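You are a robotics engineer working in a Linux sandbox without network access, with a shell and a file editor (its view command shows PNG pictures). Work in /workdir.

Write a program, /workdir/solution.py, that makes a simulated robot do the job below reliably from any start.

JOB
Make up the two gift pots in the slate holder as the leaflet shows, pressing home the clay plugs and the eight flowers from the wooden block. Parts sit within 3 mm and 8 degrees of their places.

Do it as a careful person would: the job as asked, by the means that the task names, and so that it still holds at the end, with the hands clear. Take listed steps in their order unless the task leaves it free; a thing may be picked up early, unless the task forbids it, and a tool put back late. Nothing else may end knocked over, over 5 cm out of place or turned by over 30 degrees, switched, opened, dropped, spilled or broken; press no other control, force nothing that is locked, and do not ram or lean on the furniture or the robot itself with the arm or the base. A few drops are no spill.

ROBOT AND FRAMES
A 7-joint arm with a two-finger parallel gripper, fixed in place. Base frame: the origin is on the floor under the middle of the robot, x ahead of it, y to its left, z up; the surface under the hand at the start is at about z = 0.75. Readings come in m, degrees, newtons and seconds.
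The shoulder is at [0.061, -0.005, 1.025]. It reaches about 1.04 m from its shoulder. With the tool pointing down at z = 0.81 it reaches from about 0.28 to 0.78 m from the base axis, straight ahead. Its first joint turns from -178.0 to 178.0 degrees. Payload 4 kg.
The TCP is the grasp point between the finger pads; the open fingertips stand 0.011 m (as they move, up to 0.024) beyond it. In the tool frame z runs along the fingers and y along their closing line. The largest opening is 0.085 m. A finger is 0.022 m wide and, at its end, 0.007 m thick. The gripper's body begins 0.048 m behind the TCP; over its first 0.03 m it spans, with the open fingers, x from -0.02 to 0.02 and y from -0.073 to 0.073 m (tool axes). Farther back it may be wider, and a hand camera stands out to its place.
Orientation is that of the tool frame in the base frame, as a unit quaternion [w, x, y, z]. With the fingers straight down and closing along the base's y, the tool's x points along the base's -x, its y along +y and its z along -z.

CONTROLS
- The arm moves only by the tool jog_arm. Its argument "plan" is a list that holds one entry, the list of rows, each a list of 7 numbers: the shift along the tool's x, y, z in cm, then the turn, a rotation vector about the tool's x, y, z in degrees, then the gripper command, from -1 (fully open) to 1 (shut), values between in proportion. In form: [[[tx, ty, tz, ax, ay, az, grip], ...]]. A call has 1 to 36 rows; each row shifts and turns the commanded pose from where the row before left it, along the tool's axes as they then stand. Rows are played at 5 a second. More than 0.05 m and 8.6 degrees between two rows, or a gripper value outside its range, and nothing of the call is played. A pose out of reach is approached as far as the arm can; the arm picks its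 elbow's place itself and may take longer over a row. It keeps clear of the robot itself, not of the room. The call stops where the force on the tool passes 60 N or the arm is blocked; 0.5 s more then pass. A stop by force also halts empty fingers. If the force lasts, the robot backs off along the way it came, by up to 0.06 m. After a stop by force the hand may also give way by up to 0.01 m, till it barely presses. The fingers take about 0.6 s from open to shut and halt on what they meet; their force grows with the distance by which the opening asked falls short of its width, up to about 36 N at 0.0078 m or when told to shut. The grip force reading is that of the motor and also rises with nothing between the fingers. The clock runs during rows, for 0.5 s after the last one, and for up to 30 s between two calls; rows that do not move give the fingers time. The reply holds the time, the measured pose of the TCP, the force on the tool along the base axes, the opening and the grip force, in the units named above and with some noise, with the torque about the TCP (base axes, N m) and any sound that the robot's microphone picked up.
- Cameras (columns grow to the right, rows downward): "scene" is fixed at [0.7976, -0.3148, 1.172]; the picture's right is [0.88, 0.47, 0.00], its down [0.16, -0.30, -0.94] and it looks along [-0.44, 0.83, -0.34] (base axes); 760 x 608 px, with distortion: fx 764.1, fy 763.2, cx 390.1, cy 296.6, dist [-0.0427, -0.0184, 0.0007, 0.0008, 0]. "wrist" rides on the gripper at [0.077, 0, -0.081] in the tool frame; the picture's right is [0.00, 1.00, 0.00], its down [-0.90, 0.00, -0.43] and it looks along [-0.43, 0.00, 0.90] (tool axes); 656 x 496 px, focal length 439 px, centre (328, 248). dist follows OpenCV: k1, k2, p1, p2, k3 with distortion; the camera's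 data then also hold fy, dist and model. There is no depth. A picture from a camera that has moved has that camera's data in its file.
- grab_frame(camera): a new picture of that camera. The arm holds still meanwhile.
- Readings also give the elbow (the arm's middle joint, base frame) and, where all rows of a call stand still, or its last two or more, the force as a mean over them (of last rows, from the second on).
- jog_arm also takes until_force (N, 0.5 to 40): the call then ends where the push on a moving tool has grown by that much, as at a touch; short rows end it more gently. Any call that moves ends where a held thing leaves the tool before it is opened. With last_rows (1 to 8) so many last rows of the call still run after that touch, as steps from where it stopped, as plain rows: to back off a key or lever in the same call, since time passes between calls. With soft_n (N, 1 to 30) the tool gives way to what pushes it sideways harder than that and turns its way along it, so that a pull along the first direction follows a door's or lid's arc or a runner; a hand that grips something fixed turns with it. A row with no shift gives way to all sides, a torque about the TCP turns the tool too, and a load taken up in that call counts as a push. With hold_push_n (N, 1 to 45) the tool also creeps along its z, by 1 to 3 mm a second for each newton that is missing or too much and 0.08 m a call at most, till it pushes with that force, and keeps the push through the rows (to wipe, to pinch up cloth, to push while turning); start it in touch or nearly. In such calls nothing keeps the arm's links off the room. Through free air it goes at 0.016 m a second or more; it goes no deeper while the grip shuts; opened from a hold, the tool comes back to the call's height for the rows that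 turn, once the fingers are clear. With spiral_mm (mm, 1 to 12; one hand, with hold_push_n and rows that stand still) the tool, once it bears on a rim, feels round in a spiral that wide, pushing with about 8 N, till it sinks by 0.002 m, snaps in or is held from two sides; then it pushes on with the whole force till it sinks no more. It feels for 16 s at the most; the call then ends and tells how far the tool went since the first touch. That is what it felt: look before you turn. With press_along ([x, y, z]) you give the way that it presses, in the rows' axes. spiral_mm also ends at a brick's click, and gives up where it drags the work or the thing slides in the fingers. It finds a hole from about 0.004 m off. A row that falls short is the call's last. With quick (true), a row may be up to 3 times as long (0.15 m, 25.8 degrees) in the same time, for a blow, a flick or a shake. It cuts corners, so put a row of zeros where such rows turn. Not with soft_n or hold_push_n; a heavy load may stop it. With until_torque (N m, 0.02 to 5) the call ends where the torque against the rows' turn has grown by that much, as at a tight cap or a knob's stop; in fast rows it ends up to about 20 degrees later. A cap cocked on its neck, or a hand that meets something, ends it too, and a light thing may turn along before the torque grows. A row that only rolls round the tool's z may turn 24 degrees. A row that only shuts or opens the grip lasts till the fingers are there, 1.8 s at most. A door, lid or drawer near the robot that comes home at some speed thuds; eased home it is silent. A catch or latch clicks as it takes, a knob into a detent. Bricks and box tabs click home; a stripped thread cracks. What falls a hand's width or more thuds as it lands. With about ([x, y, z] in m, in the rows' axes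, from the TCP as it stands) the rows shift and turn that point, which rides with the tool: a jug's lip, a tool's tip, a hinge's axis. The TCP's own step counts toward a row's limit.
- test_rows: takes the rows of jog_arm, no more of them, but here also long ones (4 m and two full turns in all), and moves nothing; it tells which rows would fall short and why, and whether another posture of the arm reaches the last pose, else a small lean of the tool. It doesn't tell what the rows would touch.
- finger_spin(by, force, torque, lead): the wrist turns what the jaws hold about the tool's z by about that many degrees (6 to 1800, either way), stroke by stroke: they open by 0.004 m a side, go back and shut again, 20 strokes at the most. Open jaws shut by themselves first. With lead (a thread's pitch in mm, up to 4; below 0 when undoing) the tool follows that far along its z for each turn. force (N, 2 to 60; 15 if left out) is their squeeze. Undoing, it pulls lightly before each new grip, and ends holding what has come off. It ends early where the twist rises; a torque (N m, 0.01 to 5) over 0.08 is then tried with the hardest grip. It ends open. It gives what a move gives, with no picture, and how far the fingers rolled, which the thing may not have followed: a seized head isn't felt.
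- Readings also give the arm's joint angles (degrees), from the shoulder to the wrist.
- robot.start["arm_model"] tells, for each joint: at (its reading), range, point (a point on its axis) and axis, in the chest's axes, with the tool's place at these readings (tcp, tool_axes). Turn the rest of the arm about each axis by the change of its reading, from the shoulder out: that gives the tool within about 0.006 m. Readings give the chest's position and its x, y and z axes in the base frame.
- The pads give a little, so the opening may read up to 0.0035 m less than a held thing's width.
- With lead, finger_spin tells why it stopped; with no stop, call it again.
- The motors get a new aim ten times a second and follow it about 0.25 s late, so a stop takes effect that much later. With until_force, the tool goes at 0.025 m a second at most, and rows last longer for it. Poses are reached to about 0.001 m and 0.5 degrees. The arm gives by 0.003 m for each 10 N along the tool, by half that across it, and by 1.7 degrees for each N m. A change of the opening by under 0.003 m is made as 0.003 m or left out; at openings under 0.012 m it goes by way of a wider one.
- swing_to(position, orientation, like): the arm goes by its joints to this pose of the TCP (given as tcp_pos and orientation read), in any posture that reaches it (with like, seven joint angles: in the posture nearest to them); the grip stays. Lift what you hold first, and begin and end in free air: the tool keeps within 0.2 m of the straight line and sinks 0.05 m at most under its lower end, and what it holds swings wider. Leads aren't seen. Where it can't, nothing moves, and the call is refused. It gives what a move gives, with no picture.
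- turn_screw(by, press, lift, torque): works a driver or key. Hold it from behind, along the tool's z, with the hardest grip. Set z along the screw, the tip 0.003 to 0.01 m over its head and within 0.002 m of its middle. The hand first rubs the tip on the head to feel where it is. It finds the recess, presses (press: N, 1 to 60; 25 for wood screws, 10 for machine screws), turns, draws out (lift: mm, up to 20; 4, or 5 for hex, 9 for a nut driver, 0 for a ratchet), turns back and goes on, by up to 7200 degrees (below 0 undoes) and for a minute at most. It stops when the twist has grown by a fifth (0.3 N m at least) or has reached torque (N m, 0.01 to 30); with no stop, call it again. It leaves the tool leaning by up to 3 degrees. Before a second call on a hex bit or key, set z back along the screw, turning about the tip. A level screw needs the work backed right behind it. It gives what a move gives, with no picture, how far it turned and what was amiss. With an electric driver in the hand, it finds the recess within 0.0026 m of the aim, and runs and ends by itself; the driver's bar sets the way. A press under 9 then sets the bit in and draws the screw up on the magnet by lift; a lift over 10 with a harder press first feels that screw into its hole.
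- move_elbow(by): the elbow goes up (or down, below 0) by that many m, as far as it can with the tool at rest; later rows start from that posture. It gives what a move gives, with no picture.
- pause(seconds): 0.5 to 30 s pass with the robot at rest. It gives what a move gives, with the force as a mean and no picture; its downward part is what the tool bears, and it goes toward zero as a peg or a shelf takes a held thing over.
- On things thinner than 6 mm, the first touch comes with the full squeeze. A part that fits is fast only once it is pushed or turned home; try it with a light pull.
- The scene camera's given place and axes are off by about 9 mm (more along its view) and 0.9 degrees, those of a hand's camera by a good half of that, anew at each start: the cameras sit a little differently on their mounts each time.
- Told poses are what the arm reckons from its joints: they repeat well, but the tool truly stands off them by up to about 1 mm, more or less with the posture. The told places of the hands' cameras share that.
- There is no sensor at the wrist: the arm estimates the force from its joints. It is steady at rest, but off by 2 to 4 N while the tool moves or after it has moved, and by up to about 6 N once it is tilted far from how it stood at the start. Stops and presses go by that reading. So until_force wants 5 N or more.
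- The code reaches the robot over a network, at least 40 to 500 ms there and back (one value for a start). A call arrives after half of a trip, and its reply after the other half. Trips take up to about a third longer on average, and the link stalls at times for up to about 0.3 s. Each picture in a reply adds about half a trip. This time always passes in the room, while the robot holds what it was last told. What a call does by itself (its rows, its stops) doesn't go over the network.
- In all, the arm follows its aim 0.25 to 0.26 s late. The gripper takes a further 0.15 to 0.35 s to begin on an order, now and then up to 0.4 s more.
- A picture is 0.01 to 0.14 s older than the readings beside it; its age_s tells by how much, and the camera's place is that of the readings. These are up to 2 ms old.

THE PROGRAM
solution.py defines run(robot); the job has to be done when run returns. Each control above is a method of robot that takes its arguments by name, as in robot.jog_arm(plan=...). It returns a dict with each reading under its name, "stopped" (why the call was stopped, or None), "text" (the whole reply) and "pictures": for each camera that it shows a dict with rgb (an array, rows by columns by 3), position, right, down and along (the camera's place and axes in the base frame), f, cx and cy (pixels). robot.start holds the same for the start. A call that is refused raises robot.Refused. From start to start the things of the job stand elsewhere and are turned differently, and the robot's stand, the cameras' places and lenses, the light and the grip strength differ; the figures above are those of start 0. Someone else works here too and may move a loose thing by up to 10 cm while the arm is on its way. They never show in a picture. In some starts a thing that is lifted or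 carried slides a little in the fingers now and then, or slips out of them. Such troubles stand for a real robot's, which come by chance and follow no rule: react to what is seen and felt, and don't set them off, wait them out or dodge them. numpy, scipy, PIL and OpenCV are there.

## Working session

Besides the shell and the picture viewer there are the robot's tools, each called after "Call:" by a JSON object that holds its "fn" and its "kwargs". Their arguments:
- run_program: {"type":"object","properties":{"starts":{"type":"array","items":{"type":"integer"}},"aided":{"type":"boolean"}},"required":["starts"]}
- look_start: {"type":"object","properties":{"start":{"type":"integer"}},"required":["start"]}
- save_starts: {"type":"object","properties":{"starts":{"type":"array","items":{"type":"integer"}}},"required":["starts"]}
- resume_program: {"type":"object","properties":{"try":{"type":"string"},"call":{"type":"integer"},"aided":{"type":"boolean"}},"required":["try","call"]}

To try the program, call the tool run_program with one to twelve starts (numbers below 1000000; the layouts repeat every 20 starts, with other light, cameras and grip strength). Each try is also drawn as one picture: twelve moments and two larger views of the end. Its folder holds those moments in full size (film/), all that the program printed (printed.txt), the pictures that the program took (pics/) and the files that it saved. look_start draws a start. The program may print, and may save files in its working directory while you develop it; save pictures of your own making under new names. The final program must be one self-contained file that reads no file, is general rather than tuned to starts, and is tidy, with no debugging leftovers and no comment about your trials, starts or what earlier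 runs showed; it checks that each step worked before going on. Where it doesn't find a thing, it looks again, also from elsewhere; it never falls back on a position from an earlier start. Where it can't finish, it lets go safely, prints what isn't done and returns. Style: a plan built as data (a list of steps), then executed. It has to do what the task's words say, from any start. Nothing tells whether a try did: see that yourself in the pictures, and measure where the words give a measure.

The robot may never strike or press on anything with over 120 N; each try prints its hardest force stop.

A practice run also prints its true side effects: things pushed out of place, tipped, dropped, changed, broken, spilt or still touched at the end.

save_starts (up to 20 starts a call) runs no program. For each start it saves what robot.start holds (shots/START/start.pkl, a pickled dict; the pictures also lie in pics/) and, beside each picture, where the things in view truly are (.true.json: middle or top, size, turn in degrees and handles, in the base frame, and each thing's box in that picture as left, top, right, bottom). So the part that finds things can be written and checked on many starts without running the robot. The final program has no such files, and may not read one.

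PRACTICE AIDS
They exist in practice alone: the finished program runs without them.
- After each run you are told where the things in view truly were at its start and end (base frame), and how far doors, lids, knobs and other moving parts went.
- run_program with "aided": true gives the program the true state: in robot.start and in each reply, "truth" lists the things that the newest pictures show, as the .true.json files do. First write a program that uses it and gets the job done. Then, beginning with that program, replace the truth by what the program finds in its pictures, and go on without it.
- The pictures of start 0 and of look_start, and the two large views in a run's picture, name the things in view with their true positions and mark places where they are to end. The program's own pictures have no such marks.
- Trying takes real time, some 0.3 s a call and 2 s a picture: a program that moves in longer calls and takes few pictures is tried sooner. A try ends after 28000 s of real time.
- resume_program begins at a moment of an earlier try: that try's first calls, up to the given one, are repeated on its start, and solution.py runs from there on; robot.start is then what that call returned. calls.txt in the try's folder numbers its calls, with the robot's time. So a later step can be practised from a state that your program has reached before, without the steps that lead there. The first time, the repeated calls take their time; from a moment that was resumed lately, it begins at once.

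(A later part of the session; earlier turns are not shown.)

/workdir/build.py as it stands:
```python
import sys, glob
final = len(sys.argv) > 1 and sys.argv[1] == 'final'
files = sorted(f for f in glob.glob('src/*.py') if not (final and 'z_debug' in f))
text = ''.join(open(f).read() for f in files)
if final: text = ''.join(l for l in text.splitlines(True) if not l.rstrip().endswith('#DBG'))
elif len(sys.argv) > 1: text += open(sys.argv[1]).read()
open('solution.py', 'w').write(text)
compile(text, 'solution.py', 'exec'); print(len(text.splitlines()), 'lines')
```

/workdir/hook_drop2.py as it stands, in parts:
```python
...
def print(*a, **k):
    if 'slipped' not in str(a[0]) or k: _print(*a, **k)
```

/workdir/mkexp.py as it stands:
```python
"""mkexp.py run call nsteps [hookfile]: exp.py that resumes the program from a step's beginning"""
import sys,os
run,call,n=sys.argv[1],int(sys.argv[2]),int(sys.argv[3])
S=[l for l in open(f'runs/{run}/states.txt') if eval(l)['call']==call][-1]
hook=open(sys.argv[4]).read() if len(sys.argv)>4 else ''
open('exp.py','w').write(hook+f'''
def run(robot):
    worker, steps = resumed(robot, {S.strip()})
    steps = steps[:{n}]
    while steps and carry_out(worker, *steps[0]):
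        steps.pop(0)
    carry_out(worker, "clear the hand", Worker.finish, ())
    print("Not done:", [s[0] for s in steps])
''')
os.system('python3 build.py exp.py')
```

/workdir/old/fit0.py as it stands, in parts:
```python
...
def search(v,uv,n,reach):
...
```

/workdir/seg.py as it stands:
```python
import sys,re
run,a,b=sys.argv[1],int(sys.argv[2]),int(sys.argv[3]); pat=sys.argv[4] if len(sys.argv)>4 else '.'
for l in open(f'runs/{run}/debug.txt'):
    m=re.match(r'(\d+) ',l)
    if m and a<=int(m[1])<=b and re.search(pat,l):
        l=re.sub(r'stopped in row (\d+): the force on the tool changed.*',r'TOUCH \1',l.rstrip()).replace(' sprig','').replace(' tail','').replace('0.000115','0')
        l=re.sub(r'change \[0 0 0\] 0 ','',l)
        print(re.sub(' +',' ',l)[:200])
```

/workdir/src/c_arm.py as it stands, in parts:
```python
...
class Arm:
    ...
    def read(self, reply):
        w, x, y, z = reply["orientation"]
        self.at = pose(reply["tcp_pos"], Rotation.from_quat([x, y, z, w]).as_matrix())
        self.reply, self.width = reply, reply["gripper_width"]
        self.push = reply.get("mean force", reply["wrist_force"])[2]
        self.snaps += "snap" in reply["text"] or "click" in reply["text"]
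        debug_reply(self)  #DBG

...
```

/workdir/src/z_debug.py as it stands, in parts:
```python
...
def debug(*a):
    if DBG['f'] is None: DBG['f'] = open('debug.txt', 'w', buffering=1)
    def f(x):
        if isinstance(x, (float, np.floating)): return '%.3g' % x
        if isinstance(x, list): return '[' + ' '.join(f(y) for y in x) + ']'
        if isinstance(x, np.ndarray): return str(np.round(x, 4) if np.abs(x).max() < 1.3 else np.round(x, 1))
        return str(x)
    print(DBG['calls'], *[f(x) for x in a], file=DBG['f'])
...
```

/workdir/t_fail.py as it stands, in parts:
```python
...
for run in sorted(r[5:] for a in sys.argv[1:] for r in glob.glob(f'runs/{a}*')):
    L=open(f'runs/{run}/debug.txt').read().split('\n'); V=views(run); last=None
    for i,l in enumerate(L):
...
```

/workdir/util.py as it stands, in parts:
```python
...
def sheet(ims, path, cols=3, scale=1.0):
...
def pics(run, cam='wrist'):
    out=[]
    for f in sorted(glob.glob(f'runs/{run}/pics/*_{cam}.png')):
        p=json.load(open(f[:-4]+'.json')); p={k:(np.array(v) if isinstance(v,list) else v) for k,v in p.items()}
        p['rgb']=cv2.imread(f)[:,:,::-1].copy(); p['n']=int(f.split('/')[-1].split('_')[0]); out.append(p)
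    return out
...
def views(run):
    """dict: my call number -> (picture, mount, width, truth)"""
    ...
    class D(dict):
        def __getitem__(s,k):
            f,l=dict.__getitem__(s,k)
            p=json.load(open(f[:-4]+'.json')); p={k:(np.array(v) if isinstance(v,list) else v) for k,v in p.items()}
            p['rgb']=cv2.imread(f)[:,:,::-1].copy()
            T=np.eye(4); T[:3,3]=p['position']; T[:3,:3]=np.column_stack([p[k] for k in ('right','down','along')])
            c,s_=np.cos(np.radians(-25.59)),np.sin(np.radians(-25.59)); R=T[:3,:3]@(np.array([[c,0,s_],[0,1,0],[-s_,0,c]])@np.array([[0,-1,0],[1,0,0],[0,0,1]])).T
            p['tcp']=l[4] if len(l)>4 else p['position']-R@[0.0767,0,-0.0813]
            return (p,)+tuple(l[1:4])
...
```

Call:
{"fn": "resume_program", "kwargs": {"try": "058_start148", "call": 398, "aided": true}}

```text
start 148: the program ran to its end; ended at 1102 s after 82 calls; force stops 0; side effects: none; picture: runs/061_start148/film.png
truly, at the start (base frame, m): slate pot holder middle [0.448, 0.384, 0.774], turned -35.0 degrees; white gift pot middle [0.446, 0.564, 0.786], turned -28.0 degrees; blue gift pot middle [0.242, 0.373, 0.786], turned -72.0 degrees; green clay plug middle [0.262, 0.517, 0.788], turned 156.0 degrees; wired bunny tail middle [0.51, 0.184, 0.801], turned -45.0 degrees; wired bunny tail middle [0.587, 0.177, 0.801], turned -45.0 degrees; wired bunny tail middle [0.58, 0.255, 0.801], turned -45.0 degrees; wired cotton boll middle [0.657, 0.247, 0.815], turned -45.0 degrees; brown clay plug middle [0.086, 0.559, 0.788], turned 136.0 degrees; wired statice sprig middle [0.552, 0.142, 0.798], turned -45.0 degrees; wired statice sprig middle [0.544, 0.219, 0.798], turned -45.0 degrees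; wired statice sprig middle [0.623, 0.212, 0.798], turned -45.0 degrees; wired straw flower middle [0.614, 0.289, 0.814], turned -45.0 degrees; flower block middle [0.583, 0.216, 0.771], turned -45.0 degrees; grey project board middle [0.407, 0.393, 0.754], turned -45.0 degrees
truly, at the end (base frame, m): slate pot holder middle [0.448, 0.384, 0.774], turned -35.0 degrees; white gift pot middle [0.406, 0.414, 0.796], turned -32.0 degrees; blue gift pot middle [0.49, 0.353, 0.796], turned -106.0 degrees; green clay plug middle [0.406, 0.414, 0.802], turned -157.0 degrees; wired bunny tail middle [0.51, 0.184, 0.801], turned -45.0 degrees; wired bunny tail middle [0.42, 0.412, 0.854], turned 30.0 degrees; wired bunny tail middle [0.397, 0.402, 0.854], turned -90.0 degrees; wired cotton boll middle [0.657, 0.247, 0.815], turned -45.0 degrees; brown clay plug middle [0.49, 0.353, 0.802], turned 85.0 degrees; wired statice sprig middle [0.552, 0.141, 0.798], turned -45.0 degrees; wired statice sprig middle [0.545, 0.219, 0.798], turned -45.0 degrees; wired statice sprig middle [0.623, 0.212, 0.798], turned -45.0 degrees; wired straw flower middle [0.615, 0.29, 0.814], turned -45.0 degrees; grey project board middle [0.407, 0.393, 0.754], turned -45.0 degrees; flower block middle [0.584, 0.216, 0.771], turned -45.0 degrees; gift pot pair leaflet middle [0.647, 0.576, 0.883], turned -45.0 degrees
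Not done: []
```

```bash
cd /workdir && python3 seg.py 061_start148 398 480 "ways|drag|fit bunny|share|rack|SETBACK|jog.*w 0 " | cut -c1-150 | head -60; echo "TRIES=2" > h.py && python3 mkexp.py 058_start147 494 1 h.py
```

```text
406 share 0 cot 1
406 share 1 sta 1
406 share 2 cot 0.256
406 share 3 sta 1
406 share 4 str 1
406 share 5 cot 0.308
406 share 6 sta 1
406 share 7 bun 1
406 rack [cot sta sta str sta bun]
419 fit bunny [0.5398 0.2541 0.7624] yaw -29.3 tilt 79.7 score 0.668 err [2.8 0.1 -0.6] 10.7 85
425 fit bunny [0.5391 0.2541 0.7633] yaw -31.7 tilt 83.0 score 0.774 err [2.1 0.1 0.3] 8.26 85
425 ways (200.2, 13.299999999999999) misses 0 tilt 0
425 drag [0.12 0.02 0. ] 17.2 aside 0.007
426 jog 970 [563.2 195.3 925.4] F [0.8 0.1 -1.6] w 0 g 21.6 J [-16 106 7 26 4]
427 jog 976 [534.2 259. 857.5] F [-0.4 -0.5 -0.1] w 0 g 21.7 J [ 7 82 -6 56 -61]
428 jog 977 [533.7 258.3 817.6] F [1.5 0.6 0.4] w 0 g 21.5 J [ 6 84 -6 52 -61]
429 jog 982 [533.8 258.8 789.2] F [1.4 0.1 1.6] w 0 g 22 J [ 6 85 -6 48 -60] TOUCH 17
430 jog 989 [591.4 365.2 792.1] F [-1.7 -2 5.6] w 0 g 21.9 J [ 8 56 -7 64 -68]
431 jog 991 [590.6 366.6 839.3] F [-1 1.7 -0.2] w 0 g 21.3 J [ 8 54 -6 70 -68]
438 fit bunny [0.5941 0.3534 0.7637] yaw -41.0 tilt 85.6 score 0.91 err [2.1 -0.6 0.7] 5.99 85
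444 fit bunny [0.5929 0.3541 0.7615] yaw -40.3 tilt 85.2 score 0.926 err [0.9 0.1 -1.5] 6.68 85
444 ways (6.1, 13.299999999999999) misses 0 tilt 0
1726 lines
```

Call:
{"fn": "resume_program", "kwargs": {"try": "058_start147", "call": 494, "aided": true}}

```text
start 147: the program ran to its end; ended at 1218 s after 101 calls; force stops 0; side effects: none; picture: runs/062_start147/film.png
truly, at the start (base frame, m): slate pot holder middle [0.573, 0.009, 0.774], turned -109.0 degrees; white gift pot middle [0.385, 0.079, 0.786], turned -131.0 degrees; blue gift pot middle [0.304, 0.219, 0.786], turned 112.0 degrees; green clay plug middle [0.345, 0.329, 0.788], turned -60.0 degrees; wired bunny tail middle [0.39, -0.231, 0.801], turned -90.0 degrees; wired bunny tail middle [0.44, -0.291, 0.801], turned -90.0 degrees; wired bunny tail middle [0.49, -0.231, 0.801], turned -90.0 degrees; wired cotton boll middle [0.539, -0.29, 0.815], turned -90.0 degrees; brown clay plug middle [0.563, 0.285, 0.788], turned 45.0 degrees; wired statice sprig middle [0.39, -0.291, 0.798], turned -90.0 degrees; wired statice sprig middle [0.44, -0.231, 0.798], turned -90.0 degrees; wired statice sprig middle [0.49, -0.29, 0.798], turned -90.0 degrees; wired straw flower middle [0.539, -0.23, 0.814], turned -90.0 degrees; grey project board middle [0.465, -0.01, 0.754], turned -90.0 degrees; gift pot pair leaflet middle [0.765, -0.05, 0.883], turned -90.0 degrees; flower block middle [0.465, -0.26, 0.771], turned -90.0 degrees
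truly, at the end (base frame, m): slate pot holder middle [0.573, 0.009, 0.774], turned -109.0 degrees; white gift pot middle [0.591, 0.059, 0.796], turned -125.0 degrees; blue gift pot middle [0.555, -0.039, 0.796], turned 63.0 degrees; green clay plug middle [0.591, 0.059, 0.802], turned -98.0 degrees; wired bunny tail middle [0.601, 0.071, 0.854], turned -16.0 degrees; wired bunny tail middle [0.597, 0.045, 0.854], turned 44.0 degrees; wired bunny tail middle [0.577, 0.061, 0.854], turned -106.0 degrees; wired cotton boll middle [0.539, -0.292, 0.815], turned -89.0 degrees; brown clay plug middle [0.555, -0.039, 0.802], turned 11.0 degrees; wired statice sprig middle [0.39, -0.294, 0.798], turned -89.0 degrees; wired statice sprig middle [0.439, -0.233, 0.798], turned -89.0 degrees; wired statice sprig middle [0.49, -0.292, 0.798], turned -89.0 degrees; wired straw flower middle [0.538, -0.23, 0.814], turned -89.0 degrees; grey project board middle [0.465, -0.01, 0.754], turned -90.0 degrees; gift pot pair leaflet middle [0.765, -0.05, 0.883], turned -90.0 degrees; flower block middle [0.464, -0.262, 0.771], turned -89.0 degrees
Not done: []
```

```bash
cd /workdir && python3 seg.py 062_start147 494 600 "ways|drag|fit bunny|rack|SETBACK|share.*cot" | cut -c1-150 | head -30; python3 build.py hook_drop2.py
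```

```text
501 share 0 cot 1
501 share 7 cot 0.667
501 rack [cot sta sta str sta]
514 fit bunny [ 0.4836 -0.1964 0.7619] yaw -46.6 tilt 81.6 score 0.761 err [0.6 -0.4 -1.1] -28.6 85
520 fit bunny [ 0.484 -0.1961 0.7618] yaw -67.6 tilt 87.9 score 0.832 err [1 -0.1 -1.2] 10.4 85
520 ways (226.4, 3.0) misses 0 tilt 0
520 drag [-0.12 0.02 0. ] 37.4 aside 0.007
533 fit bunny [ 0.4835 -0.2033 0.765 ] yaw -19.6 tilt 80.1 score 0.695 err [1.5 -1.3 2] 3.44 85
539 fit bunny [ 0.4833 -0.2026 0.7647] yaw -28.5 tilt 83.4 score 0.75 err [1.3 -0.6 1.7] -5.48 85
539 ways (194.3, 13.299999999999999) misses 0 tilt 0
539 drag [0.08 0.02 0. ] 10.9 aside 0.007
555 fit bunny [ 0.5534 -0.1837 0.7624] yaw -61.4 tilt 86.3 score 0.881 err [1.4 -0.7 -0.6] 13.6 85
561 fit bunny [ 0.5522 -0.1831 0.7615] yaw -55.6 tilt 84.8 score 0.913 err [0.2 -0.1 -1.5] 19.4 85
561 ways (18.4, 13.299999999999999) misses 0 tilt 6
1748 lines
```

Call:
{"fn": "run_program", "kwargs": {"starts": [151,152,153,154,155,156], "aided": true}}

```text
start 151: the program ran to its end; ended at 2015 s after 940 calls; force stops 0; side effects: none; picture: runs/063_start151/film.png
truly, at the start (base frame, m): slate pot holder middle [0.405, 0.438, 0.774], turned 90.0 degrees; white gift pot middle [0.246, 0.306, 0.786], turned 150.0 degrees; blue gift pot middle [0.188, 0.694, 0.786], turned -86.0 degrees; green clay plug middle [0.087, 0.656, 0.788], turned 14.0 degrees; wired bunny tail middle [0.429, 0.195, 0.801], turned -45.0 degrees; wired bunny tail middle [0.507, 0.189, 0.801], turned -45.0 degrees; wired bunny tail middle [0.5, 0.266, 0.801], turned -45.0 degrees; wired cotton boll middle [0.576, 0.259, 0.815], turned -45.0 degrees; brown clay plug middle [-0.004, 0.511, 0.788], turned 30.0 degrees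; wired statice sprig middle [0.472, 0.153, 0.798], turned -45.0 degrees; wired statice sprig middle [0.464, 0.231, 0.798], turned -45.0 degrees; wired statice sprig middle [0.542, 0.224, 0.798], turned -45.0 degrees; wired straw flower middle [0.533, 0.301, 0.814], turned -45.0 degrees; flower block middle [0.503, 0.227, 0.771], turned -45.0 degrees; grey project board middle [0.325, 0.403, 0.754], turned -45.0 degrees; gift pot pair leaflet middle [0.576, 0.576, 0.883], turned -45.0 degrees
truly, at the end (base frame, m): slate pot holder middle [0.405, 0.438, 0.774], turned 90.0 degrees; white gift pot middle [0.406, 0.386, 0.796], turned 132.0 degrees; blue gift pot middle [0.404, 0.491, 0.796], turned -115.0 degrees; green clay plug middle [0.406, 0.386, 0.802], turned -32.0 degrees; wired bunny tail middle [0.421, 0.386, 0.854], turned 68.0 degrees; wired bunny tail middle [0.398, 0.374, 0.854], turned -115.0 degrees; wired bunny tail middle [0.399, 0.4, 0.854], turned 66.0 degrees; wired cotton boll middle [0.406, 0.386, 0.869], turned -174.0 degrees; brown clay plug middle [0.404, 0.491, 0.802], turned -28.0 degrees; wired statice sprig middle [0.396, 0.504, 0.851], turned -159.0 degrees; wired statice sprig middle [0.419, 0.492, 0.851], turned -68.0 degrees; wired statice sprig middle [0.397, 0.478, 0.851], turned -139.0 degrees; wired straw flower middle [0.456, 0.39, 0.765], turned -6.0 degrees; grey project board middle [0.325, 0.403, 0.754], turned -45.0 degrees; gift pot pair leaflet middle [0.577, 0.577, 0.883], turned -45.0 degrees; flower block middle [0.502, 0.227, 0.771], turned -44.0 degrees
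statice into the brown plug, front: something is in the way to the statice sprig
statice into the brown plug, front: something is in the way to the statice sprig
statice into the brown plug, front: something is in the way to the statice sprig
statice into the brown plug, front: something is in the way to the statice sprig
straw flower into the brown plug, middle: the hand cannot get there
straw flower into the brown plug, middle: the hand cannot get there
straw flower into the brown plug, middle: the hand cannot get there
straw flower into the brown plug, middle: the hand cannot get there
straw flower into the brown plug, middle: the hand cannot get there
Not done: ['straw flower into the brown plug, middle']

start 152: the program ran to its end; ended at 1771 s after 950 calls; force stops 0; side effects: none; picture: runs/063_start152/film.png
truly, at the start (base frame, m): slate pot holder middle [0.37, 0.398, 0.774], turned -34.0 degrees; white gift pot middle [0.03, 0.657, 0.776], turned -154.0 degrees; blue gift pot middle [0.277, 0.703, 0.786], turned -94.0 degrees; green clay plug middle [0.125, 0.387, 0.788], turned -130.0 degrees; wired bunny tail middle [0.445, 0.195, 0.801], turned -45.0 degrees; wired bunny tail middle [0.522, 0.189, 0.801], turned -45.0 degrees; wired bunny tail middle [0.515, 0.267, 0.801], turned -45.0 degrees; wired cotton boll middle [0.591, 0.259, 0.815], turned -45.0 degrees; brown clay plug middle [0.176, 0.543, 0.788], turned -82.0 degrees; wired statice sprig middle [0.487, 0.153, 0.798], turned -45.0 degrees; wired statice sprig middle [0.48, 0.231, 0.798], turned -45.0 degrees; wired statice sprig middle [0.557, 0.224, 0.798], turned -45.0 degrees; wired straw flower middle [0.549, 0.301, 0.814], turned -45.0 degrees;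 grey project board middle [0.34, 0.403, 0.754], turned -45.0 degrees; flower block middle [0.518, 0.228, 0.771], turned -45.0 degrees
truly, at the end (base frame, m): slate pot holder middle [0.37, 0.398, 0.774], turned -34.0 degrees; white gift pot middle [0.327, 0.426, 0.796], turned 79.0 degrees; blue gift pot middle [0.414, 0.37, 0.796], turned -116.0 degrees; green clay plug middle [0.327, 0.426, 0.802], turned -154.0 degrees; wired bunny tail middle [0.405, 0.334, 0.793], turned -104.0 degrees; wired bunny tail middle [0.318, 0.414, 0.854], turned -41.0 degrees; wired bunny tail middle [0.32, 0.44, 0.854], turned -71.0 degrees; wired cotton boll middle [0.327, 0.426, 0.869], turned -26.0 degrees; brown clay plug middle [0.414, 0.37, 0.802], turned -146.0 degrees; wired statice sprig middle [0.406, 0.383, 0.851], turned -64.0 degrees; wired statice sprig middle [0.429, 0.371, 0.851], turned 164.0 degrees; wired statice sprig middle [0.408, 0.357, 0.851], turned 12.0 degrees; wired straw flower middle [0.414, 0.37, 0.868], turned -145.0 degrees; grey project board middle [0.34, 0.403, 0.754], turned -45.0 degrees; flower block middle [0.518, 0.228, 0.771], turned -45.0 degrees; gift pot pair leaflet middle [0.566, 0.581, 0.883], turned -45.0 degrees
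bunny tail into the green plug, back right: something is in the way to the bunny tail
bunny tail into the green plug, back right: something is in the way to the bunny tail
bunny tail into the green plug, back right: something is in the way to the bunny tail
bunny tail into the green plug, back right: something is in the way to the bunny tail
bunny tail into the green plug, back right: something is in the way to the bunny tail
Not done: ['bunny tail into the green plug, back right']

start 153: the program ran to its end; ended at 2175 s after 1070 calls; force stops 0; side effects: none; picture: runs/063_start153/film.png
truly, at the start (base frame, m): slate pot holder middle [0.382, 0.053, 0.774], turned -75.0 degrees; white gift pot middle [0.457, 0.391, 0.786], turned 165.0 degrees; blue gift pot middle [0.32, 0.383, 0.786], turned -167.0 degrees; green clay plug middle [0.477, 0.252, 0.788], turned 180.0 degrees; wired bunny tail middle [0.4, -0.117, 0.801], turned -90.0 degrees; wired bunny tail middle [0.45, -0.178, 0.801], turned -90.0 degrees; wired bunny tail middle [0.5, -0.118, 0.801], turned -90.0 degrees; wired cotton boll middle [0.548, -0.178, 0.815], turned -90.0 degrees; brown clay plug middle [0.597, 0.164, 0.788], turned 132.0 degrees; wired statice sprig middle [0.4, -0.177, 0.798], turned -90.0 degrees; wired statice sprig middle [0.45, -0.118, 0.798], turned -90.0 degrees; wired statice sprig middle [0.5, -0.178, 0.798], turned -90.0 degrees; wired straw flower middle [0.549, -0.118, 0.814], turned -90.0 degrees; statice sprig middle [0.591, 0.549, 0.793], turned 180.0 degrees; seed head middle [0.606, 0.546, 0.794], turned 180.0 degrees; small cotton boll middle [0.587, 0.559, 0.788], turned 180.0 degrees
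truly, at the end (base frame, m): slate pot holder middle [0.382, 0.053, 0.774], turned -75.0 degrees; white gift pot middle [0.367, 0.102, 0.796], turned 136.0 degrees; blue gift pot middle [0.396, 0.005, 0.796], turned 132.0 degrees; green clay plug middle [0.367, 0.102, 0.802], turned 165.0 degrees; wired bunny tail middle [0.378, 0.092, 0.854], turned -67.0 degrees; wired bunny tail middle [0.352, 0.098, 0.854], turned -97.0 degrees; wired bunny tail middle [0.371, 0.117, 0.854], turned -69.0 degrees; wired cotton boll middle [0.367, 0.102, 0.869], turned 154.0 degrees; brown clay plug middle [0.396, 0.005, 0.802], turned 164.0 degrees; wired statice sprig middle [0.381, 0.001, 0.851], turned -176.0 degrees; wired statice sprig middle [0.4, 0.019, 0.851], turned 5.0 degrees; wired statice sprig middle [0.406, -0.006, 0.851], turned -161.0 degrees; wired straw flower middle [0.396, 0.005, 0.868], turned -114.0 degrees; grey project board middle [0.476, 0.102, 0.754], turned -90.0 degrees; flower block middle [0.475, -0.147, 0.771], turned -90.0 degrees
statice into the brown plug, back left: the statice sprig does not go in
cotton boll into the green plug, middle: the cotton boll does not go in
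Not done: []

start 154: the program ran to its end; ended at 3451 s after 1400 calls; force stops 0; side effects: none; picture: runs/063_start154/film.png
truly, at the start (base frame, m): slate pot holder middle [0.494, 0.302, 0.774], turned -115.0 degrees; white gift pot middle [0.348, 0.34, 0.786], turned -102.0 degrees; blue gift pot middle [0.332, 0.677, 0.786], turned -70.0 degrees; green clay plug middle [0.112, 0.488, 0.788], turned -142.0 degrees; wired bunny tail middle [0.538, 0.166, 0.801], turned -43.0 degrees; wired bunny tail middle [0.616, 0.162, 0.801], turned -43.0 degrees; wired bunny tail middle [0.607, 0.239, 0.801], turned -43.0 degrees; wired cotton boll middle [0.683, 0.234, 0.815], turned -43.0 degrees; brown clay plug middle [0.161, 0.559, 0.788], turned -9.0 degrees; wired statice sprig middle [0.582, 0.125, 0.798], turned -43.0 degrees; wired statice sprig middle [0.572, 0.203, 0.798], turned -43.0 degrees; wired statice sprig middle [0.65, 0.198, 0.798], turned -43.0 degrees; wired straw flower middle [0.64, 0.275, 0.814], turned -43.0 degrees; flower block middle [0.611, 0.2, 0.771], turned -43.0 degrees
truly, at the end (base frame, m): slate pot holder middle [0.495, 0.3, 0.774], turned -115.0 degrees; white gift pot middle [0.517, 0.348, 0.796], turned -124.0 degrees; blue gift pot middle [0.474, 0.252, 0.796], turned -95.0 degrees; green clay plug middle [0.517, 0.348, 0.802], turned 114.0 degrees; wired bunny tail middle [0.516, 0.333, 0.854], turned -73.0 degrees; wired bunny tail middle [0.505, 0.357, 0.854], turned -28.0 degrees; wired bunny tail middle [0.531, 0.354, 0.854], turned 22.0 degrees; wired cotton boll middle [0.582, 0.357, 0.765], turned 2.0 degrees; brown clay plug middle [0.474, 0.252, 0.802], turned -114.0 degrees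; wired statice sprig middle [0.486, 0.261, 0.851], turned -30.0 degrees; wired statice sprig middle [0.335, 0.286, 0.764], turned 87.0 degrees; wired statice sprig middle [0.476, 0.237, 0.851], turned -2.0 degrees; wired straw flower middle [0.474, 0.252, 0.868], turned 57.0 degrees; grey project board middle [0.429, 0.371, 0.754], turned -43.0 degrees; flower block middle [0.611, 0.2, 0.771], turned -43.0 degrees; gift pot pair leaflet middle [0.647, 0.576, 0.883], turned -45.0 degrees
bunny tail into the green plug, back left: the arm was stopped on its way
statice into the brown plug, front: the statice sprig cannot be taken by its head
statice into the brown plug, front: the statice sprig cannot be taken by its head
statice into the brown plug, front: the statice sprig cannot be taken by its head
statice into the brown plug, front: the statice sprig cannot be taken by its head
statice into the brown plug, front: the statice sprig cannot be taken by its head
statice into the brown plug, back right: the statice sprig cannot be taken by its head
cotton boll into the green plug, middle: the hand cannot get there
cotton boll into the green plug, middle: the hand cannot get there
cotton boll into the green plug, middle: the hand cannot get there
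cotton boll into the green plug, middle: the hand cannot get there
cotton boll into the green plug, middle: the hand cannot get there
Not done: ['statice into the brown plug, front', 'cotton boll into the green plug, middle']

start 155: the program ran to its end; ended at 1758 s after 815 calls; force stops 0; side effects: none; picture: runs/063_start155/film.png
truly, at the start (base frame, m): slate pot holder middle [0.454, -0.075, 0.774], turned -151.0 degrees; white gift pot middle [0.526, 0.393, 0.776], turned 111.0 degrees; blue gift pot middle [0.334, 0.171, 0.786], turned 172.0 degrees; green clay plug middle [0.432, 0.081, 0.788], turned -178.0 degrees; wired bunny tail middle [0.39, -0.231, 0.801], turned -90.0 degrees; wired bunny tail middle [0.44, -0.291, 0.801], turned -90.0 degrees; wired bunny tail middle [0.49, -0.231, 0.801], turned -90.0 degrees; wired cotton boll middle [0.539, -0.29, 0.815], turned -90.0 degrees; brown clay plug middle [0.612, 0.145, 0.788], turned 178.0 degrees; wired statice sprig middle [0.39, -0.291, 0.798], turned -90.0 degrees; wired statice sprig middle [0.44, -0.23, 0.798], turned -90.0 degrees; wired statice sprig middle [0.49, -0.29, 0.798], turned -90.0 degrees; wired straw flower middle [0.539, -0.23, 0.814], turned -90.0 degrees; grey project board middle [0.465, -0.01, 0.754], turned -90.0 degrees; gift pot pair leaflet middle [0.757, -0.043, 0.883], turned -91.0 degrees; flower block middle [0.465, -0.26, 0.771], turned -90.0 degrees
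truly, at the end (base frame, m): slate pot holder middle [0.454, -0.075, 0.774], turned -151.0 degrees; white gift pot middle [0.5, -0.051, 0.796], turned 22.0 degrees; blue gift pot middle [0.408, -0.099, 0.796], turned 141.0 degrees; green clay plug middle [0.5, -0.051, 0.802], turned -151.0 degrees; wired bunny tail middle [0.515, -0.051, 0.854], turned 66.0 degrees; wired bunny tail middle [0.492, -0.064, 0.854], turned -54.0 degrees; wired bunny tail middle [0.492, -0.038, 0.854], turned 157.0 degrees; wired cotton boll middle [0.5, -0.051, 0.869], turned -22.0 degrees; brown clay plug middle [0.408, -0.099, 0.802], turned -146.0 degrees; wired statice sprig middle [0.402, -0.113, 0.851], turned 88.0 degrees; wired statice sprig middle [0.4, -0.087, 0.851], turned -39.0 degrees; wired statice sprig middle [0.423, -0.098, 0.851], turned 101.0 degrees; wired straw flower middle [0.408, -0.099, 0.868], turned 46.0 degrees; grey project board middle [0.465, -0.01, 0.754], turned -90.0 degrees; flower block middle [0.467, -0.261, 0.771], turned -90.0 degrees; gift pot pair leaflet middle [0.757, -0.043, 0.883], turned -91.0 degrees
blue pot into the right socket: the fingers did not get the blue pot
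Not done: []

start 156: the program ran to its end; ended at 2307 s after 1211 calls; force stops 0; side effects: none; picture: runs/063_start156/film.png
truly, at the start (base frame, m): slate pot holder middle [0.313, 0.464, 0.774], turned -42.0 degrees; white gift pot middle [0.308, 0.616, 0.786], turned -47.0 degrees; blue gift pot middle [0.062, 0.703, 0.786], turned -88.0 degrees; green clay plug middle [0.266, 0.375, 0.788], turned -137.0 degrees; wired bunny tail middle [0.4, 0.231, 0.801], turned -42.0 degrees; wired bunny tail middle [0.478, 0.228, 0.801], turned -42.0 degrees; wired bunny tail middle [0.467, 0.305, 0.801], turned -42.0 degrees; wired cotton boll middle [0.545, 0.301, 0.815], turned -42.0 degrees; brown clay plug middle [0.126, 0.45, 0.788], turned -96.0 degrees; wired statice sprig middle [0.444, 0.191, 0.798], turned -42.0 degrees; wired statice sprig middle [0.433, 0.268, 0.798], turned -42.0 degrees; wired statice sprig middle [0.511, 0.265, 0.798], turned -42.0 degrees; wired straw flower middle [0.498, 0.342, 0.814], turned -42.0 degrees; flower block middle [0.472, 0.266, 0.771], turned -42.0 degrees; grey project board middle [0.286, 0.434, 0.754], turned -42.0 degrees; gift pot pair leaflet middle [0.554, 0.594, 0.883], turned -44.0 degrees
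truly, at the end (base frame, m): slate pot holder middle [0.313, 0.464, 0.774], turned -42.0 degrees; white gift pot middle [0.274, 0.498, 0.796], turned -53.0 degrees; blue gift pot middle [0.352, 0.43, 0.796], turned -118.0 degrees; green clay plug middle [0.274, 0.498, 0.802], turned -170.0 degrees; wired bunny tail middle [0.288, 0.493, 0.854], turned 123.0 degrees; wired bunny tail middle [0.262, 0.488, 0.854], turned 167.0 degrees; wired bunny tail middle [0.304, 0.488, 0.793], turned -166.0 degrees; wired cotton boll middle [0.274, 0.498, 0.869], turned -134.0 degrees; brown clay plug middle [0.352, 0.43, 0.802], turned -164.0 degrees; wired statice sprig middle [0.348, 0.444, 0.851], turned -36.0 degrees; wired statice sprig middle [0.366, 0.426, 0.851], turned 98.0 degrees; wired statice sprig middle [0.341, 0.419, 0.851], turned -67.0 degrees; wired straw flower middle [0.352, 0.43, 0.868], turned -21.0 degrees; grey project board middle [0.286, 0.434, 0.754], turned -42.0 degrees; gift pot pair leaflet middle [0.554, 0.594, 0.883], turned -44.0 degrees; flower block middle [0.472, 0.267, 0.771], turned -42.0 degrees
bunny tail into the green plug, back left: something is in the way to the bunny tail
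bunny tail into the green plug, back left: the bunny tail is not to be seen
bunny tail into the green plug, back left: the bunny tail is not to be seen
bunny tail into the green plug, back left: the bunny tail is not to be seen
bunny tail into the green plug, back left: the bunny tail is not to be seen
statice into the brown plug, front: the fingers did not get the statice sprig
Not done: ['bunny tail into the green plug, back left']
```

```bash
cd /workdir && cat > t_case.py <<'EOF'
"""t_case.py RUN:regex ...  crops round the last flower fit before each first match"""
import sys,re
from util import *
ims=[]
for a in sys.argv[1:]:
    run,pat=a.split(':',1); run=glob.glob(f'runs/{run}')[0][5:]
    L=open(f'runs/{run}/debug.txt').read().split('\n'); V=views(run)
    i=next(k for k,l in enumerate(L) if re.search(pat,l))
    j=max(k for k in range(i) if re.search(r' fit (bunny|stat|cott|straw)',L[k])); n=int(L[j].split()[0]); print(run,L[i][:70],'|',L[j][:130])
    p=np.array(L[j].split('[')[1].split(']')[0].split(),float)
    for m in (n-4,n):
        pic=V[max(k for k in V if k<=m)][0]; q=np.column_stack([pic[k] for k in ('right','down','along')]).T@(p-pic['position']); u,v=(q[:2]/q[2]*pic['f']+[pic['cx'],pic['cy']]).astype(int)
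        u,v=np.clip(u,0,655),np.clip(v,0,495)
        im=np.pad(pic['rgb'],((150,150),(150,150),(0,0)))[v:v+300,u:u+300].copy(); cv2.putText(im,f'{run[-3:]} {m}',(5,20),0,0.6,(255,0,0),2); ims.append(im)
sheet(ims[:24],'v/a.png',6,1.0)
EOF
python3 t_case.py "063*151:SETBACK the hand cannot" "063*151:SETBACK something" "063*152:SETBACK something" "063*154:SETBACK the statice sprig cannot" "063*154:SETBACK the hand cannot" "063*156:SETBACK something"
```

```text
063_start151 825 SETBACK the hand cannot get there | 825 fit straw flower [0.4557 0.3896 0.7647] yaw 6.6 tilt 85.6 score 0.724 err [-0.3 -0.4 -0.3] 12.6 84
063_start151 356 SETBACK something is in the way to the statice sprig | 321 fit bunny tail [0.52   0.4453 0.7596] yaw -33.7 tilt 81.8 score 0.926 err [-0 0.3 -1.4] 11.3 79
063_start152 379 SETBACK something is in the way to the bunny tail | 375 fit bunny tail [0.4042 0.3347 0.7976] yaw 39.1 tilt 76.9 score 0.796 err [-0.8 0.7 4.6] 23.1 85
063_start154 561 SETBACK the statice sprig cannot be taken by its head | 555 fit statice sprig [0.4327 0.2962 0.7632] yaw -4.5 tilt 80.5 score 0.782 err [0.7 -0.8 -0.8] -1.52 84
063_start154 1212 SETBACK the hand cannot get there | 1212 fit cotton boll [0.5819 0.3588 0.7666] yaw -0.3 tilt 85.0 score 0.811 err [-0.1 1.8 1.6] -2.28 84
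063_start156 244 SETBACK something is in the way to the bunny tail | 240 fit bunny tail [0.3114 0.4881 0.7951] yaw -5.0 tilt 80.9 score 0.891 err [0.4 0.1 2.1] 2.95 85
```

View /workdir/v/a.png

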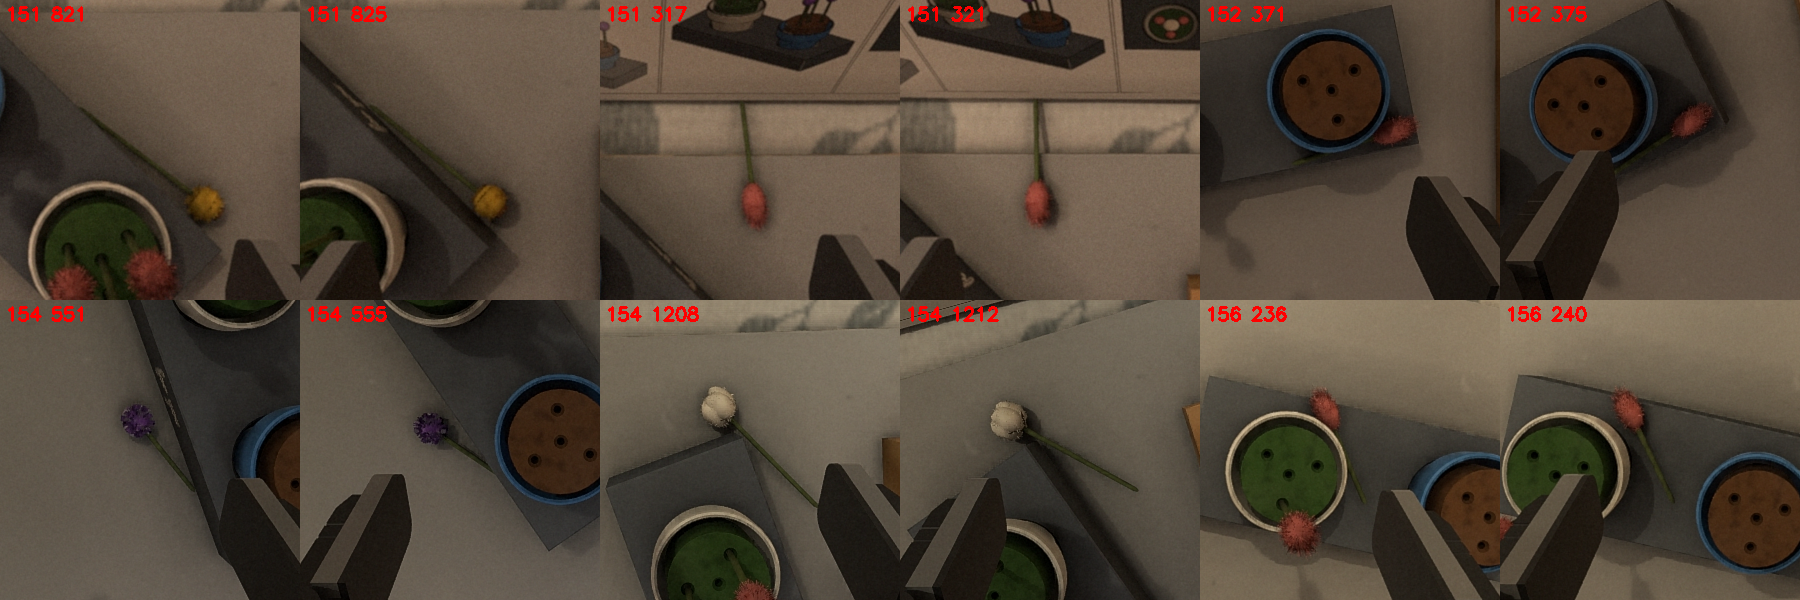

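```bash
cd /workdir && P="ways|drag|SETBACK|fit (bunny|stat|cott|straw)"; F(){ python3 seg.py $1 $2 $3 "$P" | awk '/ fit /{f=$0;next} /ways/{print substr(f,1,110)} {print substr($0,1,100)}' | head -${4:-24}; echo; }; F 063_start152 360 480 22; python3 seg.py 063_start152 375 380 | cut -c1-150;  F 063_start154 470 720 40; F 063_start154 1190 1230; F 063_start156 225 290 12;  python3 seg.py 063_start156 240 246 | cut -c1-150; F 063_start151 340 420 16
```

```text
375 fit bunny [0.4042 0.3347 0.7976] yaw 39.1 tilt 76.9 score 0.796 err [-0.8 0.7 4.6] 23.1 85
375 ways (36.9, 13.299999999999999) misses 0 tilt 12
379 SETBACK something is in the way to the bunny
407 fit bunny [0.4043 0.3343 0.7967] yaw 45.9 tilt 80.9 score 0.815 err [-0.7 0.3 3.7] 29.9 85
407 ways (35.1, 13.299999999999999) misses 1 tilt 12
407 drag [0.04 0. 0. ] 4.61 aside -0.007
425 fit bunny [0.4043 0.3345 0.7965] yaw 39.4 tilt 77.1 score 0.81 err [-0.7 0.5 3.5] 23.4 85
425 ways (36.1, 13.299999999999999) misses 0 tilt 12
429 SETBACK something is in the way to the bunny
457 fit bunny [0.404 0.3347 0.7968] yaw 41.0 tilt 78.0 score 0.809 err [-1 0.7 3.8] 25 85
457 ways (35.5, 13.299999999999999) misses 1 tilt 12
457 drag [ 0.04 -0. 0. ] 4.6 aside -0.007
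475 fit bunny [0.4042 0.3346 0.7984] yaw 38.1 tilt 76.3 score 0.809 err [-0.8 0.6 5.4] 22.1 85
475 ways (36.3, 13.299999999999999) misses 0 tilt 12
479 SETBACK something is in the way to the bunny

375 fit bunny [0.4042 0.3347 0.7976] yaw 39.1 tilt 76.9 score 0.796 err [-0.8 0.7 4.6] 23.1 85
375 ways (36.9, 13.299999999999999) misses 0 tilt 12
376 jog 729 [445.3 282.1 941.7] F [1.6 0 -0.9] w 25.2 g 0.1 J [-11 116 17 25 -23]
377 jog 734 [428.2 322.9 886.9] F [0 -0.3 -0.9] w 25.2 g 0 J [ -5 86 -9 63 -57]
378 jog 735 [438.2 317.8 866.3] F [-0.8 0.3 -0.7] w 25.2 g 0.1 J [ -4 85 -9 62 -56]
379 jog 737 [434.6 319.6 844.1] F [0.9 1 1.6] w 25.2 g 0.1 J [ -4 88 -9 58 -56] TOUCH 8
379 SETBACK something is in the way to the bunny
380 jog 739 [434.6 319.6 844.1] F [1.1 0.8 1.2] w 45.2 g 0.1 J [ -4 88 -9 58 -56]
470 SETBACK the statice slipped out of the fingers
498 fit statice [0.4329 0.2969 0.7636] yaw -4.2 tilt 79.3 score 0.794 err [0.9 -0.1 -0.4] -1.15 84
498 ways (219.1, 15.2) misses 0 tilt 12
498 drag [-0.08 0.02 0. ] 24.7 aside 0.007
517 fit statice [0.4328 0.2966 0.7632] yaw -4.4 tilt 80.9 score 0.789 err [0.8 -0.4 -0.8] -1.4 84
517 ways (227.6, 3.0) misses 0 tilt 18
517 drag [-0.08 0.02 0. ] 24 aside 0.007
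536 fit statice [0.4327 0.2966 0.7636] yaw -4.3 tilt 80.5 score 0.786 err [0.7 -0.4 -0.4] -1.33 84
536 ways (222.7, 15.2) misses 0 tilt 12
536 drag [-0.08 0.02 0. ] 23.4 aside 0.007
555 fit statice [0.4327 0.2962 0.7632] yaw -4.5 tilt 80.5 score 0.782 err [0.7 -0.8 -0.8] -1.52 84
555 ways (224.8, 15.2) misses 0 tilt 12
555 drag [-0.08 0.02 0. ] 23.7 aside 0.007
561 SETBACK the statice cannot be taken by its head
590 fit statice [0.4328 0.296 0.7636] yaw -4.3 tilt 79.4 score 0.784 err [0.8 -0 -0.4] -1.27 84
590 ways (218.8, 15.2) misses 0 tilt 12
590 drag [-0.08 0.02 0. ] 22.6 aside 0.007
609 fit statice [0.4328 0.2956 0.7638] yaw -4.4 tilt 79.3 score 0.787 err [0.8 -0.4 -0.2] -1.37 84
609 ways (215.3, 15.2) misses 0 tilt 12
609 drag [-0.08 0.02 0. ] 22 aside 0.007
631 fit statice [0.4327 0.2955 0.7636] yaw -4.2 tilt 78.5 score 0.792 err [0.7 -0.5 -0.4] -1.18 84
631 ways (214.9, 15.2) misses 0 tilt 12
631 drag [-0.08 0.02 0. ] 23.1 aside 0.007
650 fit statice [0.4327 0.295 0.7638] yaw -4.3 tilt 78.1 score 0.791 err [0.7 -1 -0.2] -1.29 84
650 ways (209.1, 15.2) misses 0 tilt 12
650 drag [-0.08 0.02 0. ] 21.1 aside 0.007
656 SETBACK the statice cannot be taken by its head
684 fit statice [0.4327 0.295 0.7635] yaw -4.6 tilt 79.4 score 0.79 err [0.7 0 -0.5] -1.57 84
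684 ways (217.8, 15.2) misses 0 tilt 12
684 drag [-0.08 0.02 0. ] 20.9 aside 0.007
703 fit statice [0.4328 0.2947 0.7636] yaw -4.5 tilt 79.2 score 0.785 err [0.8 -0.3 -0.4] -1.46 84
703 ways (216.5, 15.2) misses 0 tilt 12
703 drag [-0.08 0.02 0. ] 20.9 aside 0.007

1212 fit cotton boll [0.5819 0.3588 0.7666] yaw -0.3 tilt 85.0 score 0.811 err [-0.1 1.8 1.6] -2.28 84
1212 ways (42.4, 3.0) misses 0 tilt 12
1212 SETBACK the hand cannot get there

240 fit bunny [0.3114 0.4881 0.7951] yaw -5.0 tilt 80.9 score 0.891 err [0.4 0.1 2.1] 2.95 85
240 ways (39.9, 13.299999999999999) misses 0 tilt 0
244 SETBACK something is in the way to the bunny
273 fit bunny [0.3113 0.4883 0.7946] yaw -5.5 tilt 81.9 score 0.908 err [0.3 0.3 1.6] 2.53 85
273 ways (39.6, 13.299999999999999) misses 1 tilt 0
273 drag [-0.04 0.02 0. ] 35.6 aside -0.007

240 fit bunny [0.3114 0.4881 0.7951] yaw -5.0 tilt 80.9 score 0.891 err [0.4 0.1 2.1] 2.95 85
240 ways (39.9, 13.299999999999999) misses 0 tilt 0
241 jog 461 [366.9 455.3 942.3] F [0.8 0.3 2.1] w 25.2 g 0 J [-37 103 32 32 -22]
242 jog 465 [313.9 512.8 883.6] F [0 -0.5 1.7] w 25.2 g 0.1 J [-40 71 32 70 -1]
243 jog 466 [313.5 512.3 863.9] F [-1.1 -0.9 2.4] w 25.2 g 0.2 J [-41 73 34 68 -2]
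244 jog 468 [315.1 513.7 855. ] F [0.4 -0.8 3.8] w 25.2 g 0 J [-40 73 34 66 -2] TOUCH 6
244 SETBACK something is in the way to the bunny
245 jog 470 [314. 512.8 853.9] F [0.6 1.4 2.2] w 45.2 g 0 J [-40 74 34 66 -3]
246 jog 472 [314. 512.5 950.5] F [-0.9 -0.2 0.1] w 45.2 g 0 J [-42 66 30 78 2]
246 ===== bunny into the green plug, back left
356 SETBACK something is in the way to the statice
370 SETBACK something is in the way to the statice
384 SETBACK something is in the way to the statice
398 SETBACK something is in the way to the statice
420 SETBACK the statice slipped out of the fingers
```

```bash
cd /workdir && python3 seg.py 063_start151 343 372 | grep -v "share\|direct" | cut -c1-170 | head -40; python3 seg.py 063_start154 498 505 | cut -c1-150
```

```text
343 jog 753 [419.6 386. 896.9] F [-0.3 0 1.2] w 13.2 g 17.1 J [ 22 85 -12 59 -38]
344 jog 755 [419.5 386. 896.7] F [-0.6 -0.1 4.2] w 13.2 g 17.2 J [ 22 85 -12 58 -38]
345 jog 756 [420.4 385.8 896.9] F [-0.2 -0.2 7.4] w 13.2 g 17.2 J [ 22 85 -12 59 -38]
346 jog 758 [419.9 385.7 896.6] F [-0.2 0 9.6] w 13.2 g 17 J [ 22 85 -12 58 -38]
347 jog 759 [420.2 385.9 896.5] F [-0.5 0.1 10.7] w 13.2 g 17 J [ 22 85 -12 59 -38]
348 jog 760 [419.5 386.1 895.6] F [-0.2 0.3 10.9] w 13.2 g 17.6 J [ 22 85 -12 59 -38] heard: snap
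348 depth 16.3 snap 1
349 jog 763 [419.4 386. 895.8] F [-0.4 0.6 1.7] w 24.8 g 0.1 J [ 22 85 -12 59 -38]
350 jog 765 [418.4 384.9 959.3] F [-0.3 0.8 -0.7] w 24.8 g 0 J [ 22 79 -10 68 -40]
351 head [1]
351 ===== statice into the brown plug, front
352 jog 767 [418.4 384.9 959. ] F [-0.3 0.7 -0.6] w 34.8 g 0.2 J [ 22 79 -10 68 -40]
352 choose [0.5415 0.2246 0.8385] roll -10 lean 0 gap 0.0164 cost 0.468
353 jog 771 [541.2 224.5 927.6] F [-0.4 0.5 1.7] w 34.8 g 0 J [ 17 79 -11 67 -2]
354 fit flower block [0.5019 0.2273 0.7697] yaw 135.4 tilt 0.1 score 0.778 err [-0.1 0.3 -1.3] -0.551 0
355 jog 773 [540.6 224.3 889. ] F [0 1.3 0] w 34.8 g 0.1 J [ 18 83 -12 61 0]
356 jog 775 [541.9 222.4 878.6] F [0.5 0 3.6] w 35.1 g 0 J [ 17 84 -13 59 1] TOUCH 6
356 SETBACK something is in the way to the statice
357 jog 777 [541.9 223.6 880.4] F [0.8 -1.2 3.7] w 55.6 g 0 J [ 17 84 -13 59 1]
358 jog 779 [541. 224.5 948.3] F [-0.1 1.1 0] w 55.1 g 0.1 J [ 18 78 -11 69 -1]
358 ===== statice into the brown plug, front
359 jog 781 [541. 224.5 948.1] F [-0.1 1.1 0] w 84.8 g 0.1 J [ 18 78 -11 69 -1]
359 choose [0.4585 0.3088 1.053 ] roll -7.77 lean 25 gap 0.153 cost 0.0492
360 jog 784 [ 459.1 309.8 1053. ] F [1.6 1.5 1.9] w 85.3 g 0 J [ 15 99 1 46 -10]
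361 choose [0.3822 0.1638 1.053 ] roll 3.05 lean 25 gap 0.22 cost 0.0712
362 jog 788 [ 382.3 163.3 1053.6] F [1.2 2.2 1.6] w 85.3 g 0 J [ 20 119 4 45 0]
363 choose [0.5409 0.1502 1.053 ] roll -2.35 lean 25 gap 0.19 cost 0.0398
364 jog 792 [ 540.7 150.1 1052.5] F [0.2 2.6 1] w 84.8 g 0.1 J [ 27 100 -7 46 4]
365 fit flower block [0.5019 0.2278 0.7698] yaw 135.4 tilt 0.1 score 0.843 err [-0.1 0.8 -1.2] -0.587 0
365 fit flower block [0.5025 0.2277 0.7702] yaw 135.4 tilt 0.1 score 0.86 err [0.5 0.7 -0.8] -0.595 0
365 fit flower block [0.5026 0.2283 0.7697] yaw 135.5 tilt 0.1 score 0.835 err [0.6 1.3 -1.3] -0.503 0
365 rack [cot sta sta sta]
366 jog 795 [ 540.8 150.1 1052.5] F [0.3 2.6 1] w 34.8 g 0 J [ 27 100 -7 46 4]
366 choose [0.5414 0.2251 0.8385] roll 4.94 lean 0 gap 0.0226 cost 0.125
367 jog 798 [541.2 224.7 929.3] F [0.5 0.5 1.4] w 34.8 g 0.1 J [ 21 80 -14 67 16]
368 fit flower block [0.5019 0.2276 0.7702] yaw 135.4 tilt 0.1 score 0.779 err [-0.1 0.6 -0.8] -0.573 0
369 jog 800 [541.1 224.7 888.1] F [0.3 0.7 0.7] w 34.8 g 0 J [ 20 82 -14 61 16]
370 jog 804 [543. 222.4 848.1] F [-0.5 2.1 1.8] w 34.8 g 0 J [ 20 86 -16 55 18] TOUCH 13
370 SETBACK something is in the way to the statice
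371 jog 806 [543. 222.4 848.1] F [-0.2 2.5 1] w 54.8 g 0.1 J [ 20 86 -16 55 18]
498 fit statice [0.4329 0.2969 0.7636] yaw -4.2 tilt 79.3 score 0.794 err [0.9 -0.1 -0.4] -1.15 84
498 ways (219.1, 15.2) misses 0 tilt 12
498 choose [0.4263 0.3024 0.7887] roll -44.6 lean 0 gap 0.00703 cost 1.98
498 drag [-0.08 0.02 0. ] 24.7 aside 0.007
499 jog 1205 [461.5 251.1 925.3] F [0.8 -1.1 0.1] w 0 g 19.8 J [ 4 118 -1 20 -2]
500 jog 1209 [426.8 302.9 858.4] F [0.8 -2.1 0] w 0 g 20.3 J [ 12 97 -8 49 -37]
501 jog 1211 [425.9 302.6 818.8] F [0.8 -1.6 -0.1] w 0 g 20 J [ 11 99 -10 44 -36]
502 jog 1216 [426.2 302.3 789.6] F [-0.4 -0.8 1] w 0 g 20.2 J [ 10 100 -10 40 -36] TOUCH 17
503 jog 1221 [400. 227.1 782.7] F [0 2.1 6.1] w 0 g 14.9 J [ 8 114 -10 30 -29]
504 jog 1222 [399. 225. 830.] F [0.9 -1.5 -1.2] w 0 g 20.4 J [ 10 112 -8 38 -30]
505 jog 1225 [398.9 224.9 829.8] F [0.9 -1.5 -1.2] w 85.3 g 0.1 J [ 10 112 -8 38 -30]
505 choose [0.3711 0.347 1.073 ] roll -18.1 lean 25 gap 0.208 cost 0.193
```

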